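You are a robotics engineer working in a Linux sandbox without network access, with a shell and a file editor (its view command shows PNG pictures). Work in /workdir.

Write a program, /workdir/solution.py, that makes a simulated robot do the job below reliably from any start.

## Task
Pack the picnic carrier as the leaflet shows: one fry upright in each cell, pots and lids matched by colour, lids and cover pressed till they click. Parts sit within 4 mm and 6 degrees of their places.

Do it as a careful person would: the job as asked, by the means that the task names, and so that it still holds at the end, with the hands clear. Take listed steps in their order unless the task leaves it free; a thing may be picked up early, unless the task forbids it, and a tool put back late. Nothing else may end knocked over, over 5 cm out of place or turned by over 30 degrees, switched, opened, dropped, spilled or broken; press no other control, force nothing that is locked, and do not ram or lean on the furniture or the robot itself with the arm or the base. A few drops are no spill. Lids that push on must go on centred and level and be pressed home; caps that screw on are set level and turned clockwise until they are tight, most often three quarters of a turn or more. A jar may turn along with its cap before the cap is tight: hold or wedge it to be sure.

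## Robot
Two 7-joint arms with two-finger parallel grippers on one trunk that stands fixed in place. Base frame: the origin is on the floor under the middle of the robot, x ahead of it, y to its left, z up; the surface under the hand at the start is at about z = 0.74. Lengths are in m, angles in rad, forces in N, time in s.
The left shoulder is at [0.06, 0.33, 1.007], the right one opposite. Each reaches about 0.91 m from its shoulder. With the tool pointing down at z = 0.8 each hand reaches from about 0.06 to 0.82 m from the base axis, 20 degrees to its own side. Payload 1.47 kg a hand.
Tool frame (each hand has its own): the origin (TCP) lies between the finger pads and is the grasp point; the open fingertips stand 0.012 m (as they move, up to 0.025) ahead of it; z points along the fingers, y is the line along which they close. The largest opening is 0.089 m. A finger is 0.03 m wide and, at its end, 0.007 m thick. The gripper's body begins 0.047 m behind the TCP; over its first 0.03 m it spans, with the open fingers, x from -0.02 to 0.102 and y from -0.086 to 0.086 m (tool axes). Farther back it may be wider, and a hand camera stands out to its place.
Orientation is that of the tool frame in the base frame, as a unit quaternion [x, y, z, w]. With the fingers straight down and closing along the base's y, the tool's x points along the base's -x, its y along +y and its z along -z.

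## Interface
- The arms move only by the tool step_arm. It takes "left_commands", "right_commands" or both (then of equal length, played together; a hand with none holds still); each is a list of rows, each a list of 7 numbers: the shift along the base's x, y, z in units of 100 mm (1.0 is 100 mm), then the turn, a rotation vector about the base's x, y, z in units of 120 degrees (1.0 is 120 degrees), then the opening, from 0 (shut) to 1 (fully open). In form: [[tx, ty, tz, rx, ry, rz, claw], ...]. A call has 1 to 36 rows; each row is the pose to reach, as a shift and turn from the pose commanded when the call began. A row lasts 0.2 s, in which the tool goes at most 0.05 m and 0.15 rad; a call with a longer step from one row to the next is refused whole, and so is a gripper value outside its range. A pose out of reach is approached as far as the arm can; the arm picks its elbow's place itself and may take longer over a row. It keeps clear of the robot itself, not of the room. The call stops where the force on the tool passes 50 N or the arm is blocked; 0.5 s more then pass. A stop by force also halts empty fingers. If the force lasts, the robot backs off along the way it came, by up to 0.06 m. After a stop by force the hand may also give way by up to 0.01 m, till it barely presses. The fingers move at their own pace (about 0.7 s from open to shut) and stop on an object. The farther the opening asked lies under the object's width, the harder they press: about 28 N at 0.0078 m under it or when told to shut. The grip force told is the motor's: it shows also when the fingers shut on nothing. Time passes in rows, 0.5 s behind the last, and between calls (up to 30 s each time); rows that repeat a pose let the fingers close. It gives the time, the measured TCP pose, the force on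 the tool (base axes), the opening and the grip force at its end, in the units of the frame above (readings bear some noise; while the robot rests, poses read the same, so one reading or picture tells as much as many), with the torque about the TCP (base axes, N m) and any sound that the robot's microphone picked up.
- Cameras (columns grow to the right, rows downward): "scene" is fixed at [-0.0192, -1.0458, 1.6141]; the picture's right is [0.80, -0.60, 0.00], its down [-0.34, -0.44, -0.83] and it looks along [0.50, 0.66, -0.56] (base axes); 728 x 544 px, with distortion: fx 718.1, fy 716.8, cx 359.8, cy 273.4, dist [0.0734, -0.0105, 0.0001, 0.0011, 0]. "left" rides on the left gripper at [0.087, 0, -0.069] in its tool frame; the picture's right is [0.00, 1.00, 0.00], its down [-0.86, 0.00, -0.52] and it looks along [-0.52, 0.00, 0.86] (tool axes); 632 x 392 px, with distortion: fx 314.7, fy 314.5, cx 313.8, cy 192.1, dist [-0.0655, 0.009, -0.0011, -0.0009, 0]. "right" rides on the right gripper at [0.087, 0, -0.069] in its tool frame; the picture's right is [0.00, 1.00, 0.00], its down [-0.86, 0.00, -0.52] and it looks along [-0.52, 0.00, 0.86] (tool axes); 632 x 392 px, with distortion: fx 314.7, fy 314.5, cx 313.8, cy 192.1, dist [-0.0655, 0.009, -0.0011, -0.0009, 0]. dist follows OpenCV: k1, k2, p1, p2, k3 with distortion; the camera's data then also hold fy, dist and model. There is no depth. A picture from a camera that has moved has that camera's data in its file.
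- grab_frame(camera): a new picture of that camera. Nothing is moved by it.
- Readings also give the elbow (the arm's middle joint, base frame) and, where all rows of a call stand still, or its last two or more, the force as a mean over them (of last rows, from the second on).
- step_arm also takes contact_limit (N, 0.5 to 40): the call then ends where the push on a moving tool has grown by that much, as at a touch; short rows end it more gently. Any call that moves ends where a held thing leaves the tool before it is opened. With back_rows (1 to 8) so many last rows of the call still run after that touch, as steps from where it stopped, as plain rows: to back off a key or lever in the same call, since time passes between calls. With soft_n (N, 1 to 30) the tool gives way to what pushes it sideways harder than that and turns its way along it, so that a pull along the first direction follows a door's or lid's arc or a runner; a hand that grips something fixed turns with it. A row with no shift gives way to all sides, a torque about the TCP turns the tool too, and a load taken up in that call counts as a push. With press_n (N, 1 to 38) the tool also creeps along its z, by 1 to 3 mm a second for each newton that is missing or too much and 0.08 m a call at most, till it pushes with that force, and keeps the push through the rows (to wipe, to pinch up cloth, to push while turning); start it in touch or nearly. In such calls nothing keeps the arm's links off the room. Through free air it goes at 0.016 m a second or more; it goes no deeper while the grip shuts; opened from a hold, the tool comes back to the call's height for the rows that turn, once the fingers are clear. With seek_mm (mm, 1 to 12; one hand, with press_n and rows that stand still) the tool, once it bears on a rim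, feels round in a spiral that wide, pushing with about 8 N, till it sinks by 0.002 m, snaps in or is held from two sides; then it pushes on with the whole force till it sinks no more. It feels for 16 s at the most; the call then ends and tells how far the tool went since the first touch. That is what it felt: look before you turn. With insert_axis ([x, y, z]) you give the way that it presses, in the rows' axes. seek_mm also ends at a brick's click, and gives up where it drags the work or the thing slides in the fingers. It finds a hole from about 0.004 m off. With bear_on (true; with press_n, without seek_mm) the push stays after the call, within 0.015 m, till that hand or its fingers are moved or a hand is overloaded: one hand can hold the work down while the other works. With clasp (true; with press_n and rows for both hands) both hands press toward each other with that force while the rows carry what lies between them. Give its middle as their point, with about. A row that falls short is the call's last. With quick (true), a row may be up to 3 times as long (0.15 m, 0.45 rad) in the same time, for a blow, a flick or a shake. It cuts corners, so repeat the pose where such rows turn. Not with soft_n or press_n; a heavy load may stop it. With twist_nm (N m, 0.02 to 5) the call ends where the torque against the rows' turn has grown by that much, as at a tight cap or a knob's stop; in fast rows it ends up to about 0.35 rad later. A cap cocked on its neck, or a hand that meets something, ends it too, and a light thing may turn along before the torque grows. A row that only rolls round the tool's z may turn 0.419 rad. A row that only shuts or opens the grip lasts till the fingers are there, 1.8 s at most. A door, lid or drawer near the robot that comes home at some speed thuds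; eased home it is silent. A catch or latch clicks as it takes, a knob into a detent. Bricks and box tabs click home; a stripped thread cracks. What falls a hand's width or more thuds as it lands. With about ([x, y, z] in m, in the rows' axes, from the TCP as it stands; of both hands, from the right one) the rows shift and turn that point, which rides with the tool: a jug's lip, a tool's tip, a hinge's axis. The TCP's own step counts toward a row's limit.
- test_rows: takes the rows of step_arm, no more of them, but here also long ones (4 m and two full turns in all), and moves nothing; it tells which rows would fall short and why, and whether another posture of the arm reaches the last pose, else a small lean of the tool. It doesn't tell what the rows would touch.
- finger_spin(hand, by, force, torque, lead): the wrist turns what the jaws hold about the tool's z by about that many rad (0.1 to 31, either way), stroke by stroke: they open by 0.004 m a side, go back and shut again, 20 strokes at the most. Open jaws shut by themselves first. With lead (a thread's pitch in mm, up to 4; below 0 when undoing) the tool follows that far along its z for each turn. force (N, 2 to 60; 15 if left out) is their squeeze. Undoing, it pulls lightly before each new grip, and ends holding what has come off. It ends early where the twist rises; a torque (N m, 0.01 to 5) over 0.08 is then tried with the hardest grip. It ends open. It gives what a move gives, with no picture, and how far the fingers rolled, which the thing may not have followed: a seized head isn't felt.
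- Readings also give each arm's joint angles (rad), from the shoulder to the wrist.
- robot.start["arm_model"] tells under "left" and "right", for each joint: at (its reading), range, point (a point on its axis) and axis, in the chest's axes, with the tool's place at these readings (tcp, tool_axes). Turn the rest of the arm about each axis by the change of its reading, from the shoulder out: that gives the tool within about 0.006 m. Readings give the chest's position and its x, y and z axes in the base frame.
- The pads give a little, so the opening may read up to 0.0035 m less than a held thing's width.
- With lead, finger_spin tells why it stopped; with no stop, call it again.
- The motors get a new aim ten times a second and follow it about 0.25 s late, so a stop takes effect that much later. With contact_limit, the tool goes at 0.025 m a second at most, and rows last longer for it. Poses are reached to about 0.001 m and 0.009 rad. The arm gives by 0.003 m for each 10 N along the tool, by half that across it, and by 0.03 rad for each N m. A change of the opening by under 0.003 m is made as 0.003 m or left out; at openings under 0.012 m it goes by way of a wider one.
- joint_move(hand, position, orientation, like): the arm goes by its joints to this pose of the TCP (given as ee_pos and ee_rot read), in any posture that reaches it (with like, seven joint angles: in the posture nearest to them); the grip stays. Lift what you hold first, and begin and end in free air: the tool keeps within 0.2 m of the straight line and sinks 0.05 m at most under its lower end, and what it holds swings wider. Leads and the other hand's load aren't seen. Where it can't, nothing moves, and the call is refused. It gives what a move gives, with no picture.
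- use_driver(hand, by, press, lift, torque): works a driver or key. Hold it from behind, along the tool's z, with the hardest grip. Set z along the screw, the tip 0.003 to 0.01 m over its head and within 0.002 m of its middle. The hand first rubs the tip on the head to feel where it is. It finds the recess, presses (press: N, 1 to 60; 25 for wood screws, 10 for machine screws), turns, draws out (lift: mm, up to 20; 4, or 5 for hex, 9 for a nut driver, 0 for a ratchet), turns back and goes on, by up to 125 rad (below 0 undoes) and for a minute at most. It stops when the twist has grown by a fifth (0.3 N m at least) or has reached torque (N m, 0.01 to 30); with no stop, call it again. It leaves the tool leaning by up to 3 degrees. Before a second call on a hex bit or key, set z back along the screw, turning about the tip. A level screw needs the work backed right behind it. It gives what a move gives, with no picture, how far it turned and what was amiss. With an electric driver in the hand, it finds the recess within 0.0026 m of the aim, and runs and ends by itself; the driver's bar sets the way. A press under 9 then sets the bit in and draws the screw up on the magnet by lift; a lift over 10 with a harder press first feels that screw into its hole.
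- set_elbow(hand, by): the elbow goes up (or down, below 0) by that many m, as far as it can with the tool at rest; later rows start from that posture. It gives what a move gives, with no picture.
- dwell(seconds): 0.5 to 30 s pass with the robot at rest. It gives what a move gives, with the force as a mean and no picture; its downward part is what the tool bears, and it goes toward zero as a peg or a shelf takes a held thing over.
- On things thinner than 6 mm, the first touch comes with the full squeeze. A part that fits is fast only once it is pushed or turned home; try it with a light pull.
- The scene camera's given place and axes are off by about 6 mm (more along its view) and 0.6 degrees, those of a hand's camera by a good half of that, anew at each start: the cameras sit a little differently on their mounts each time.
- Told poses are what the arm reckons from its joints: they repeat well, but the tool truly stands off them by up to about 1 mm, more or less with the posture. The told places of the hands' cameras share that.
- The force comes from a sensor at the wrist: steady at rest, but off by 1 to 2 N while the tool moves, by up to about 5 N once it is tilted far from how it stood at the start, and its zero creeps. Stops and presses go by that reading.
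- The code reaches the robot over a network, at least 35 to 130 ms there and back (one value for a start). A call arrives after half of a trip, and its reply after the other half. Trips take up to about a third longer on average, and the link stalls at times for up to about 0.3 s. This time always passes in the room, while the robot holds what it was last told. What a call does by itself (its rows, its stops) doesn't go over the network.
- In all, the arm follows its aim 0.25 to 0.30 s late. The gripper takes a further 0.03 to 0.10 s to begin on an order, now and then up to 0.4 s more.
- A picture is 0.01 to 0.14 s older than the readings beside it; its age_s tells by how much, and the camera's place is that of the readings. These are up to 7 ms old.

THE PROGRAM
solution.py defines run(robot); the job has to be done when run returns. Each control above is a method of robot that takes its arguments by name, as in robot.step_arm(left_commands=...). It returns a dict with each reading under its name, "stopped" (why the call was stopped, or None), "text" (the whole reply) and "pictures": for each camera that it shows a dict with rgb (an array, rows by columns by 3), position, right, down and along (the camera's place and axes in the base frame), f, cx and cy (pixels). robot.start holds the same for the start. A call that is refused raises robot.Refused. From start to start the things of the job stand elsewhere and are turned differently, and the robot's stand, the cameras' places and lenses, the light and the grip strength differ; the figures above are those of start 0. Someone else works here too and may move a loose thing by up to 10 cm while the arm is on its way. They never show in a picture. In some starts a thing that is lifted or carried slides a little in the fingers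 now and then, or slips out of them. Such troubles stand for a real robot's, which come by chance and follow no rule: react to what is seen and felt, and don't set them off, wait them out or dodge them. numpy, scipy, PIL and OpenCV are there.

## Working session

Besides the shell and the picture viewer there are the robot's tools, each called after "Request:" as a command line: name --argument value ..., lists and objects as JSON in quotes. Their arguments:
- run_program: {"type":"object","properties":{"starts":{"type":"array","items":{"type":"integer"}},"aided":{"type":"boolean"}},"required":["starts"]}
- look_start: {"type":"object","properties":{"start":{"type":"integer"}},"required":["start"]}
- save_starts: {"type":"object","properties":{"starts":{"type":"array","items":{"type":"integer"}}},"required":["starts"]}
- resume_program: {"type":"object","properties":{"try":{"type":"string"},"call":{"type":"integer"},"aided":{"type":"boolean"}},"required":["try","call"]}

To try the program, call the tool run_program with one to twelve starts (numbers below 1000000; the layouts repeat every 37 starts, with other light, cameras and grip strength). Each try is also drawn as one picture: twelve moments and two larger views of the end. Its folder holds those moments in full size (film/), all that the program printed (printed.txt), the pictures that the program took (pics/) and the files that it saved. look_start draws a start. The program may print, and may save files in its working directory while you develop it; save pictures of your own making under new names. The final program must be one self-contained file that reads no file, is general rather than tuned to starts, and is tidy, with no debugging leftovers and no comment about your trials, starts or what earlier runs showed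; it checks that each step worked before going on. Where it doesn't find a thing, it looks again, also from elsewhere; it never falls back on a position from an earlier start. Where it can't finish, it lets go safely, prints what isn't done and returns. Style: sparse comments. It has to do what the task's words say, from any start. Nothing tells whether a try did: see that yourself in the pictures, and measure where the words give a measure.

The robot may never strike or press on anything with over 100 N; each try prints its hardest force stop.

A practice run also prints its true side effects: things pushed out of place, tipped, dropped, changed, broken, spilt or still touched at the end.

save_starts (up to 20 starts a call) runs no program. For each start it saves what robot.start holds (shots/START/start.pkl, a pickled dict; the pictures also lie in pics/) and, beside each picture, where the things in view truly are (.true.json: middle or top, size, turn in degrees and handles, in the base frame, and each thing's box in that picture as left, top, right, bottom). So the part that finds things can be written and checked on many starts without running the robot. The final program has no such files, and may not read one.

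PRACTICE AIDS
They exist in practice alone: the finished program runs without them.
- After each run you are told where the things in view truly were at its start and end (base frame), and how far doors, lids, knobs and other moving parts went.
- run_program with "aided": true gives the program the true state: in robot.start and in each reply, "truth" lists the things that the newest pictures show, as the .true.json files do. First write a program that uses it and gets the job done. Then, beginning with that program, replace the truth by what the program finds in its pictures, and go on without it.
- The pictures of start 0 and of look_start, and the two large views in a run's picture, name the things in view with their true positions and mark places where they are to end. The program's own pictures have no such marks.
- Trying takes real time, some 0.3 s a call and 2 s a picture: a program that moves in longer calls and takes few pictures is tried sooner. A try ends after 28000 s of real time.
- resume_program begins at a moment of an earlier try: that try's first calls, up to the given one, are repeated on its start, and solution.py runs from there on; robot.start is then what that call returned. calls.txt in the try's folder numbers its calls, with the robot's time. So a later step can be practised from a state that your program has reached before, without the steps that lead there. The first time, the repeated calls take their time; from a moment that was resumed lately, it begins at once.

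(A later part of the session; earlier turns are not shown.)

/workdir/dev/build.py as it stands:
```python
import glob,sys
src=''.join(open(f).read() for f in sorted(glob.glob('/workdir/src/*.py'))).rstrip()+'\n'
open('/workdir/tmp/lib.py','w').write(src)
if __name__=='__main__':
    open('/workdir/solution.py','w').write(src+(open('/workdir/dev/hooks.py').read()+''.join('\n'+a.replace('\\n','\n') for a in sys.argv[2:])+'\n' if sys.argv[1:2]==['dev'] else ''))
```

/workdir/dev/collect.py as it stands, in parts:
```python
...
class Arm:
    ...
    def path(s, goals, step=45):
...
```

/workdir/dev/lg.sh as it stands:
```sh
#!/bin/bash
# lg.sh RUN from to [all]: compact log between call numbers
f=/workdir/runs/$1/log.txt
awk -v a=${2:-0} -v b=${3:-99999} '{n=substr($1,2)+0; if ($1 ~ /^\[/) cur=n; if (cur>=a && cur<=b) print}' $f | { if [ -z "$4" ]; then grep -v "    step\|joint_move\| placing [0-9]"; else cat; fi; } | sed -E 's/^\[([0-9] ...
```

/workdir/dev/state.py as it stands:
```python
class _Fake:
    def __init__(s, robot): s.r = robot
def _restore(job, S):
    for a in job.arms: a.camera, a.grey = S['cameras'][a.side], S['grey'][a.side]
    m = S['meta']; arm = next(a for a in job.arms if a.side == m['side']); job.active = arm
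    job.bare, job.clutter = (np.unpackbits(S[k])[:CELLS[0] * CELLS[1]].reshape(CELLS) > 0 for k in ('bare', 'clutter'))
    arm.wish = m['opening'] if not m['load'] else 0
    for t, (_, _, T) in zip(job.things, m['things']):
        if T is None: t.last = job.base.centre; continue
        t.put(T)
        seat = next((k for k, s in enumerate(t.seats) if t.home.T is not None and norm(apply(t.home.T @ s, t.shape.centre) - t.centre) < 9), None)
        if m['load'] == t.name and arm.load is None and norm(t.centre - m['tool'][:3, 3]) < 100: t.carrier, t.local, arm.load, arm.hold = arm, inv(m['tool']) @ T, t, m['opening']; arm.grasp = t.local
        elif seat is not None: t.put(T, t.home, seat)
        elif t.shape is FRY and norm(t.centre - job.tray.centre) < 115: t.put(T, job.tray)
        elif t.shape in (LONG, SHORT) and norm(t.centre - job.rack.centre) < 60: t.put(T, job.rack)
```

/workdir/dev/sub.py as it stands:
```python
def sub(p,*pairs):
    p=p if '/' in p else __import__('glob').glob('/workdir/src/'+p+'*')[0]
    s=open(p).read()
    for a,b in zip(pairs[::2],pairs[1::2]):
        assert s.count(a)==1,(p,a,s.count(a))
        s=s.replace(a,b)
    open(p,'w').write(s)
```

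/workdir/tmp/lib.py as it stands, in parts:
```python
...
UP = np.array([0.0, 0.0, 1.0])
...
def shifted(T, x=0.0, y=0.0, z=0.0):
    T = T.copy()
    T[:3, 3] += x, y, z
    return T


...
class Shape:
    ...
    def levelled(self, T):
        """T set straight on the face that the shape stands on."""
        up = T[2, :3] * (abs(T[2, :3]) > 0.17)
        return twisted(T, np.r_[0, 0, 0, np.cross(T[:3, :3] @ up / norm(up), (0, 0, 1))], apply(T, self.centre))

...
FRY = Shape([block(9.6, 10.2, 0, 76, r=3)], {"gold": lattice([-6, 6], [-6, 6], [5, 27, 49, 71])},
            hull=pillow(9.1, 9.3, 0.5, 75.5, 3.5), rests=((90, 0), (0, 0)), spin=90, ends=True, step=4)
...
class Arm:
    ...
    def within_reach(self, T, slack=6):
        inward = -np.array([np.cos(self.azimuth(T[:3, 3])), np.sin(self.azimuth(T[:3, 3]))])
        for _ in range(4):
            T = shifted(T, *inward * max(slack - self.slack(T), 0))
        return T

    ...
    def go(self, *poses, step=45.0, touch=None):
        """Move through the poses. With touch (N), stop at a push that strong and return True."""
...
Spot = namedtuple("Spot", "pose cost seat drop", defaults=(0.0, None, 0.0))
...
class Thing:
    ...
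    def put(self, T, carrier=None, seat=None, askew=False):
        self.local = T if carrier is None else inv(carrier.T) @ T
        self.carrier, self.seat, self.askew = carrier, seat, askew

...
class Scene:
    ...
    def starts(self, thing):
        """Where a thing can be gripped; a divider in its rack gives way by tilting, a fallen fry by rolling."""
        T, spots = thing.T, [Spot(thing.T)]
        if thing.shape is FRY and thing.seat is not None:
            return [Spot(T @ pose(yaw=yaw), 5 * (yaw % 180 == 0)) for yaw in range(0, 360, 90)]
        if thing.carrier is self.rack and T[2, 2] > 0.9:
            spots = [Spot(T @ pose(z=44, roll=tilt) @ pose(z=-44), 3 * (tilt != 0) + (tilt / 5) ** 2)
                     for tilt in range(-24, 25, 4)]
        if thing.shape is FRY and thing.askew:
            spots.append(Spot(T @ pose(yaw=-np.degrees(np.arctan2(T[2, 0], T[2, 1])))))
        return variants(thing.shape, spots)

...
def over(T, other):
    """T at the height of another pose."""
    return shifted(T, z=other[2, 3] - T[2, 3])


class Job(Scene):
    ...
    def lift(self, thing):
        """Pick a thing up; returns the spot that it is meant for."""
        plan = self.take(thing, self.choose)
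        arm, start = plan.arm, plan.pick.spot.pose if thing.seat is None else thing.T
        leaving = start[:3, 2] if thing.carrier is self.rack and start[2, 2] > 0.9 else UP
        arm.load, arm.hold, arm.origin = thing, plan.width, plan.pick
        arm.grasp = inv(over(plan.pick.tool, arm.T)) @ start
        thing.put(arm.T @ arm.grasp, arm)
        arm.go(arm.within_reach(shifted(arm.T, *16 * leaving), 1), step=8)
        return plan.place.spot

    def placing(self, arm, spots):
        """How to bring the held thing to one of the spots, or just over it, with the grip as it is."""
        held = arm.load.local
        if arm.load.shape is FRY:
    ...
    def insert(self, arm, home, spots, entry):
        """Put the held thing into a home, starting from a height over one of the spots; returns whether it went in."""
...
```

View /workdir/tmp/o.png

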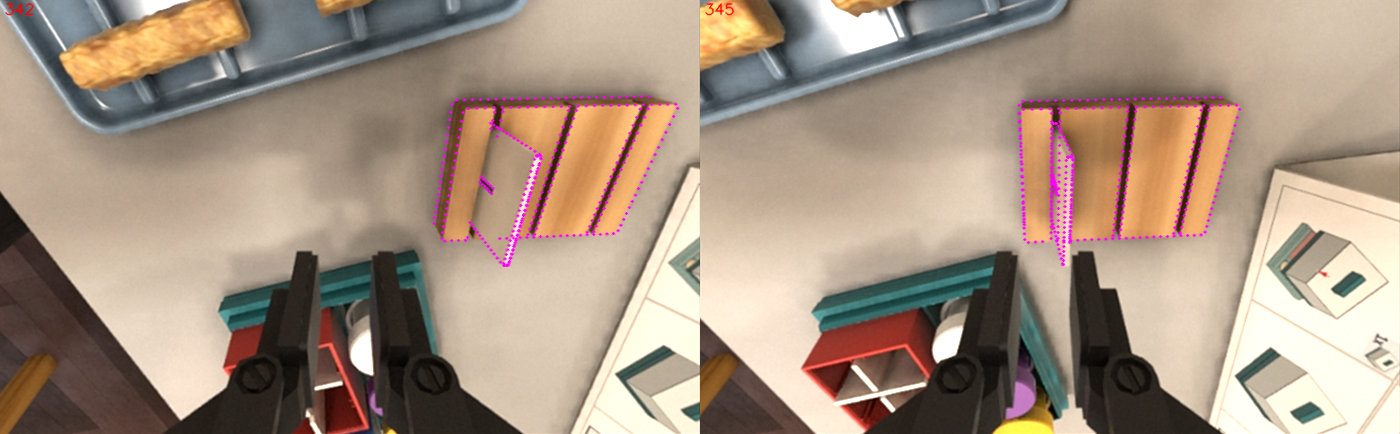

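```bash
cd /workdir && W=260 dev/lg.sh 041_start354 388 412 all | head -50; grep -h "plan.*lean" runs/0[34]*/log.txt | grep -c . ; cat dev/sub.py; cat dev/res.py
```

```text
388 step l 22 [585.9 427.1 847.8] F [-0.6, 1.3, 0.5] w 0.034 q [-0.4 0.2 0.2 2.4 0.6 0.1 -0.8] 
389 step l 3 [585.4 427.6 847.7] F [-1.2, 1.4, 0.8] w 0.034 q [-0.4 0.2 0.2 2.4 0.7 0.1 -0.8] 
391 refit FRY q 0.54 d [-0.9 -0.3 0] r [0 0 0.9] 
391 plan left cost 8.7 w 19 pick[2.3 lean 45 bear -11 slack 318 open 34] place[3.7 lean -45 bear 120 slack 132 open 28 seat 3 drop 0]
393 step l 7 [589.8 426.1 811.5] F [-1.9, 2.4, 1.3] w 0.034 q [-1.2 0.9 1.2 2.4 0.7 -0.7 -1.3] 
394 step l 12 [590 425.8 776.4] F [-1.8, 2.9, 1.4] w 0.034 q [-1.2 1 1.1 2.4 0.6 -0.8 -1.3] 
394 descend short -0.2
395 step l 2 [590.1 425.8 776.4] F [-2.0, 2.5, 1.3] w 0.0201 q [-1.2 1 1.1 2.4 0.6 -0.8 -1.3] 
395 took w 20.1 q [-1.2 1 1.1 2.4 0.6 -0.8 -1.3]
396 step l 5 [589.9 426.3 792.9] F [-1.8, 2.4, 0.9] w 0.0201 q [-1.2 0.9 1.2 2.4 0.7 -0.7 -1.3] 
396 placing 3.7 lean -45 bear 119 slack 133 seat 3 drop 0
397 step l 5 [590.1 425.9 818.3] F [-1.4, 2.7, 0.8] w 0.0201 q [-1.2 0.8 1.2 2.4 0.7 -0.7 -1.3] 
398 step l 22 [643.3 75.4 920.1] F [0.8, 3.5, 0.0] w 0.0201 q [0 1.4 1.5 0.5 2.3 -1.3 -1.3] 
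399 step l 5 [643.3 75.2 920.3] F [0.8, 3.3, -0.2] w 0.0201 q [0 1.4 1.5 0.5 2.3 -1.3 -1.3] left hand out of reach, approached as far as the arm can: row 1 (row 1: the arm is stretched; short by 0.019 m and 0.105 rad)
399 TROUBLE the left arm did not get there. 
400 step l 5 [641 76 944.9] F [1.0, 3.8, -0.3] w 0.0201 q [0 1.4 1.7 0.5 2.1 -1.4 -1.2] 
401 step l 22 [358.4 371.1 1051.2] F [0.3, 0.4, -0.3] w 0.0201 q [-1.5 0.8 2.1 2 2.5 -1.6 -2.3] 
402 step l 5 [330.6 399.5 1059.7] F [0.1, 0.7, -0.1] w 0.0201 q [-1.6 0.8 2.1 2 2.5 -1.6 -2.5] 
403 joint_move l 0 [595.7 466.9 1240.8] F [-3.5, 4.6, 2.8] w 0.0201 q [0.6 -0.4 -0.6 2.3 0.8 -0.5 -0.9] 
404 joint_move l 0 [590.9 469.5 1266.9] F [-3.9, 4.5, 2.6] w 0.0201 q [0.4 -0.3 -0.4 2.3 0.6 -0.5 -0.7] 
405 joint_move l 0 [591.7 464.7 1270.1] F [-4.1, 4.6, 3.5] w 0.0201 q [0 -0.3 -0.2 2.4 0.3 -0.4 -0.3] 
406 step l 16 [329.8 401.4 1059.9] F [0.3, 0.1, -0.1] w 0.0201 q [-0.5 -0.7 0.2 2.4 0.1 1.5 -0.4] 
406 placing 3.7 lean -45 bear 119 slack 133 seat 3 drop 0
407 step l 22 [598.3 98.1 954.4] F [0.7, 2.8, 0.1] w 0.0201 q [-0.4 0.3 0.7 1.9 0.6 0.9 1.3] 
408 step l 7 [649.5 41.7 935.8] F [1.0, 3.6, 0.0] w 0.0201 q [-0.2 0.6 0.6 1.6 0.6 0.8 1.5] 
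410 grip FRY q 0.57 d [0.4 -0.4 0.4] r [0.5 0 -0.5] 
410 refit BASE q 0.83 d [0.5 1 -0.1] r [0 0 -0.3] 
410 refit HOLDER q 0.88 d [-0.1 0 0] 
410 placing 3.3 lean -45 bear 119 slack 134 seat 3 drop 0
411 step l 14 [650.5 41.4 889.3] F [1.1, 3.2, 0.1] w 0.0201 q [-0.2 0.7 0.6 1.7 0.6 0.7 1.4] 
411 descend short -0.4
3042
def sub(p,*pairs):
    p=p if '/' in p else __import__('glob').glob('/workdir/src/'+p+'*')[0]
    s=open(p).read()
    for a,b in zip(pairs[::2],pairs[1::2]):
        assert s.count(a)==1,(p,a,s.count(a))
        s=s.replace(a,b)
    open(p,'w').write(s)
import sys,pickle,zlib,base64,glob,subprocess
D=pickle.load(open('/workdir/runs/'+sys.argv[1]+'/dev.pkl','rb'))
m=min(D['meta'],key=lambda m:abs(m['n']-int(sys.argv[2])))
S=dict({k:D[k] for k in ('cameras','grey','bare','clutter')},meta=dict(m,truth=None),model=pickle.load(open('/workdir/shots/0/start.pkl','rb'))['arm_model'])
code=open('/workdir/dev/state.py').read()+'''
import zlib as _z, base64 as _b
_S = _pickle.loads(_z.decompress(_b.b64decode(%r)))
_N[0] = %d
_ainit = Arm.__init__
def _a(s, robot, side):
    robot.start.setdefault('pictures', {}); robot.start['pictures'] = {**robot.start['pictures'], side: dict(right=[1, 0, 0], down=[0, 1, 0], along=[0, 0, 1], position=[0, 0, 0])}
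    robot.start.setdefault('arm_model', _S['model']); _ainit(s, robot, side)
Arm.__init__ = _a
def _survey(s):
    _restore(s, _S); s._skip = [t for t in s.parts if t.seat is not None]; AFTER(s)
def AFTER(s): pass
Job.survey = _survey
_pack = Job.pack
def _p(s, t):
    if t in s._skip: s._skip.remove(t); return True
    return _pack(s, t)
Job.pack = _p
'''%(base64.b64encode(zlib.compress(pickle.dumps(S))),m['n']-1)
subprocess.run(['python','/workdir/dev/build.py','dev'])
open('/workdir/solution.py','a').write(code+''.join('\n'+(open(a).read() if a.endswith('.py') else a.replace('\\n','\n')) for a in sys.argv[3:])+'\n')
print('resume at call',m['n']-1,m['side'],m['load'])
```

```bash
cd /workdir && cp -r src tmp/src_bak5 && python - <<'E'
import sys; sys.path.insert(0,'dev')
from sub import sub
sub('50','''        T, spots = thing.T, [Spot(thing.T)]
        if thing.shape is FRY and thing.seat is not None:''','''        T = thing.shape.levelled(thing.T) if thing.carrier is self.rack else thing.T
        spots = [Spot(T)]
        if thing.shape is FRY and thing.seat is not None:''')
sub('60','''        leaving = start[:3, 2] if thing.carrier is self.rack and start[2, 2] > 0.9 else UP
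        arm.load, arm.hold, arm.origin = thing, plan.width, plan.pick
        arm.grasp = inv(over(plan.pick.tool, arm.T)) @ start
        thing.put(arm.T @ arm.grasp, arm)
''','''        leaving = start[:3, 2] if thing.carrier is self.rack and start[2, 2] > 0.9 else UP
        jammed = thing.carrier is self.rack and leaving[:2] @ (thing.centre - self.rack.centre)[:2] > 2
        arm.load, arm.hold, arm.origin = thing, plan.width, plan.pick
        arm.grasp = inv(over(plan.pick.tool, arm.T)) @ start
        thing.put(arm.T @ arm.grasp, arm)
        if jammed:
            # Leaning outward in an end slot, a divider would take the rack along.
            arm.go(arm.within_reach(shifted(thing.shape.levelled(start), z=1) @ inv(arm.grasp)), step=5)
            leaving = UP
''')
E
python dev/res.py 041_start340 342 'UNTIL("fry")'; grep -n "UNTIL" -A8 dev/hooks.py | head -20
```

```text
resume at call 341 left None
161:def UNTIL(word):
162-    pack = Job.pack
163-    def p(s, t):
164-        if word in t.name: raise _Abort()
165-        return pack(s, t)
166-    Job.pack = p
```

Request:
resume_program --try "041_start340" --call 341

```text
start 340: the program ran to its end; ended at 617 s after 26 calls; force stops 0; side effects: none; picture: runs/042_start340/film.png
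truly, at the start (base frame, m): carrier base middle [0.698, -0.093, 0.754], turned -85.0 degrees; mayonnaise pot middle [0.761, -0.34, 0.761], turned -102.0 degrees; horseradish pot middle [0.645, -0.376, 0.761], turned -102.0 degrees; mustard pot middle [0.665, -0.239, 0.761], turned -139.0 degrees; ice pack middle [0.627, 0.048, 0.771], turned -2.0 degrees; parmesan shaker middle [0.573, -0.174, 0.773], turned -28.0 degrees; fry holder middle [0.545, -0.052, 0.765], turned -102.0 degrees; long divider middle [0.825, 0.096, 0.771], turned -100.0 degrees; short divider middle [0.786, 0.103, 0.771], turned -100.0 degrees; short divider middle [0.746, 0.11, 0.771], turned -100.0 degrees; zucchini fry middle [0.605, 0.298, 0.762], turned -82.0 degrees; zucchini fry middle [0.609, 0.257, 0.762], turned -89.0 degrees; zucchini fry middle [0.613, 0.207, 0.762], turned -83.0 degrees; zucchini fry middle [0.712, 0.311, 0.762], turned -87.0 degrees; zucchini fry middle [0.717, 0.261, 0.762], turned -81.0 degrees; zucchini fry middle [0.72, 0.218, 0.762], turned -85.0 degrees
truly, at the end (base frame, m): carrier base middle [0.656, -0.044, 0.754], turned -85.0 degrees; mayonnaise pot middle [0.688, 0.014, 0.767], turned -114.0 degrees; horseradish pot middle [0.693, -0.041, 0.767], turned -82.0 degrees; mustard pot middle [0.698, -0.095, 0.767], turned -134.0 degrees; ice pack middle [0.658, -0.097, 0.777], turned -85.0 degrees; parmesan shaker middle [0.62, -0.1, 0.779], turned -23.0 degrees; fry holder middle [0.626, -0.016, 0.771], turned 95.0 degrees; long divider middle [0.626, -0.016, 0.775], turned -85.0 degrees; short divider middle [0.625, 0.001, 0.775], turned 5.0 degrees; short divider middle [0.628, -0.033, 0.775], turned -175.0 degrees; zucchini fry middle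 [0.605, 0.298, 0.762], turned -82.0 degrees; zucchini fry middle [0.609, 0.257, 0.762], turned -89.0 degrees; zucchini fry middle [0.613, 0.207, 0.762], turned -83.0 degrees; zucchini fry middle [0.712, 0.311, 0.762], turned -87.0 degrees; zucchini fry middle [0.717, 0.261, 0.762], turned -81.0 degrees; zucchini fry middle [0.72, 0.218, 0.762], turned -85.0 degrees
```

```bash
cd /workdir && dev/lg.sh 042_start340 341 370 all | grep -v "^3[6-9]" | head -30; ls runs/042_start340/film
```

```text
341 DRAWN base (656.0 -44.2 740.0 yaw -85.1 tilt 0.0)
341 PACK short divider (752.3 107.9 746.0 yaw -99.6 tilt 0.0)
341 plan left cost 7.1 w 3 pick[4.7 lean -4 bear 98 slack 15 open 18] place[0.8 lean 0 bear 37 slack 46 open 13 seat 0 drop 22]
345 step l 8 [746.9 111.7 869.1] F [-0.5, 0.4, 0.2] w 0.018 q [0.4 1 -0.3 0.8 0.3 1.3 1.6] 
347 refit RACK q 0.72 d [7.1 -0.9 0] 
347 refit SHORT q 0.69 d [1.8 -0.7 0.1] r [0.3 2 -0.1] 
347 plan left cost 8.2 w 3 pick[5.8 lean -8 bear 98 slack 23 open 18] place[0.8 lean 0 bear 37 slack 46 open 13 seat 0 drop 22]
349 step l 5 [760.1 109.5 835.3] F [-0.3, 0.1, 0.0] w 0.018 q [0.5 1 -0.3 0.9 0.3 1.1 1.6] 
350 step l 12 [760 109.3 802.8] F [-0.1, 0.2, 0.0] w 0.018 q [0.5 1.1 -0.3 0.9 0.3 1 1.6] 
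350 descend short 0.3
351 step l 2 [759.9 109.7 802.9] F [-0.3, 0.0, 1.1] w 0.0029 q [0.5 1.1 -0.3 0.9 0.3 1 1.6] 
351 took w 2.9 q [0.5 1.1 -0.3 0.9 0.3 1 1.6]
352 step l 6 [744.3 114.4 803.7] F [-0.2, 0.4, -0.1] w 0.0029 q [0.4 1.2 -0.3 0.7 0.3 1.3 1.6] 
353 step l 5 [744.5 115.1 819.6] F [0.1, 0.1, -0.1] w 0.0029 q [0.4 1.2 -0.3 0.6 0.3 1.3 1.6] 
353 placing 0.8 lean 0 bear 37 slack 46 seat 0 drop 22
354 step l 4 [744.2 114.8 829.3] F [0.0, 0.3, -0.1] w 0.0029 q [0.4 1.2 -0.3 0.6 0.3 1.4 1.6] 
355 step l 15 [630.3 -31.5 872.3] F [-0.1, 0.4, 0.2] w 0.0029 q [0.6 0.8 -0.1 1.1 0.1 1.2 0.6] 
357 grip SHORT q 0.86 d [-0.8 0.1 -0.4] 
357 refit BASE q 0.84 d [-0.4 -0.1 0] 
357 refit HOLDER q 0.92 d [-0.1 0 0] 
357 placing 0.6 lean 0 bear 37 slack 46 seat 0 drop 22
358 step l 16 [629.8 -31.7 825.5] F [-0.3, 0.2, 0.2] w 0.0029 q [0.6 0.9 -0.1 1.2 0.1 1.1 0.6] 
358 descend short -0.1
359 step l 2 [629.8 -31.7 825.6] F [-0.3, 0.2, 0.6] w 0.0127 q [0.6 0.9 -0.1 1.2 0.1 1.1 0.6] 
359 insert True
00_0s.png
01_27s.png
02_55s.png
03_85s.png
04_116s.png
05_153s.png
06_207s.png
07_266s.png
08_330s.png
09_410s.png
10_509s.png
11_617s.png
```

View /workdir/runs/042_start340/film/11_617s.png

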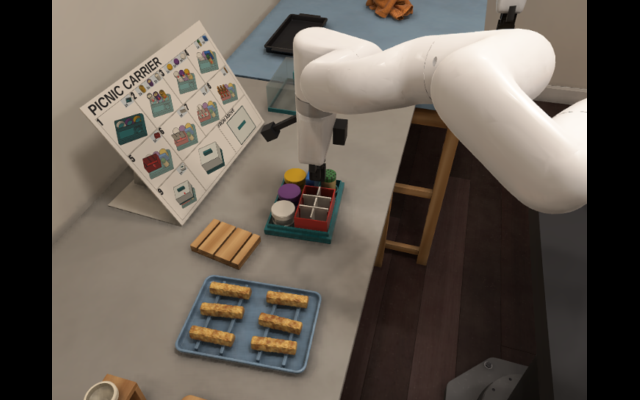

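```bash
cd /workdir && python dev/build.py dev 'MAX_TROUBLE=14' && tail -3 solution.py; cat dev/st.py | head -30; cat dev/ck.py
```

```text
    Job.pack = p

MAX_TROUBLE=14
import sys,glob,re,pickle,numpy as np
np.set_printoptions(suppress=True,precision=1,linewidth=200)
runs=sorted(glob.glob('/workdir/runs/'+sys.argv[1]+'*'))
for r in runs:
    L=open(r+'/log.txt').read().split('\n'); out=[]
    for l in L:
        m=re.match(r'\[(\d+) .*inspect (.*?) ([\d.]+) local .*TRUE off \[(.*?)\] yaw (\S+) tilt (\S+)',l)
        if m:
            d=np.array(m[4].split(),float); t=float(m[6]); t=min(t,180-t)
            if m[2]=='fry' or np.linalg.norm(d)>2.5 or t>2 or float(m[3])<0.45: out.append('%s%s:%.1f%s%s%s'%('' if m[2]=='fry' else m[2],m[1] if m[2]!='fry' else '',np.linalg.norm(d),' y%s'%m[5] if abs(float(m[5]))>3 else '',' t%d'%t if t>2 else '',' q'+m[3] if float(m[3])<0.45 else ''))
    D=pickle.load(open(r+'/dev.pkl','rb')); M={m['n']:m for m in D['meta']}; sl=[]
    for f in D['fits']:
        if f['who']=='grip' and f['err0'] is not None:
            R=M[f['views'][0]]['tool'][:3,:3].T
            if np.linalg.norm(f['err0'])>3 and (not sl or sl[-1][0]!=f['n']): sl.append((f['n'],f['shape'],(R@-f['err0']).round().astype(int).tolist()))
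    E={s:np.array([f['err'] for f in D['fits'] if f['shape']=='BASE' and f['who']=='refit' and f['err'] is not None and f['q']>0.36 and M[f['views'][0]]['side']==s]).reshape(-1,3) for s in ('left','right')}
    print(r.split('/')[-1],'|',', '.join(out),'\n    slid',sl[:9],'\n    base',*['%s %s max %.1f'%(s[0],e.mean(0),np.linalg.norm(e-e.mean(0),axis=1).max()) for s,e in E.items() if len(e)])
"""stdin lines: start  base x y yaw | holder x y yaw | fry x y yaw ... -> offsets from holder cells and from the base's ideal cells"""
import sys,numpy as np
def R(a): a=np.radians(a); return np.array([[np.cos(a),-np.sin(a)],[np.sin(a),np.cos(a)]])
C=np.array([(x,y) for x in (-33,0,33) for y in (-16.5,16.5)])
for l in sys.stdin:
    v=[float(x) for x in l.replace('|',' ').split()]
    if not v: continue
    b,h,*F=np.array(v[1:]).reshape(-1,3); out=[]; w=0
    for f in F:
        p=R(-h[2])@(f[:2]-h[:2]); d=min((p-c for c in C),key=np.linalg.norm)
        p=R(-b[2])@(f[:2]-b[:2])-(-30,-27.5); e=min((p-c for c in C),key=np.linalg.norm)
        out.append('%.1f/%.1f/%+d'%(np.linalg.norm(d),np.linalg.norm(e),(f[2]-h[2]+45)%90-45))
    print(int(v[0]),' '.join(out))
```

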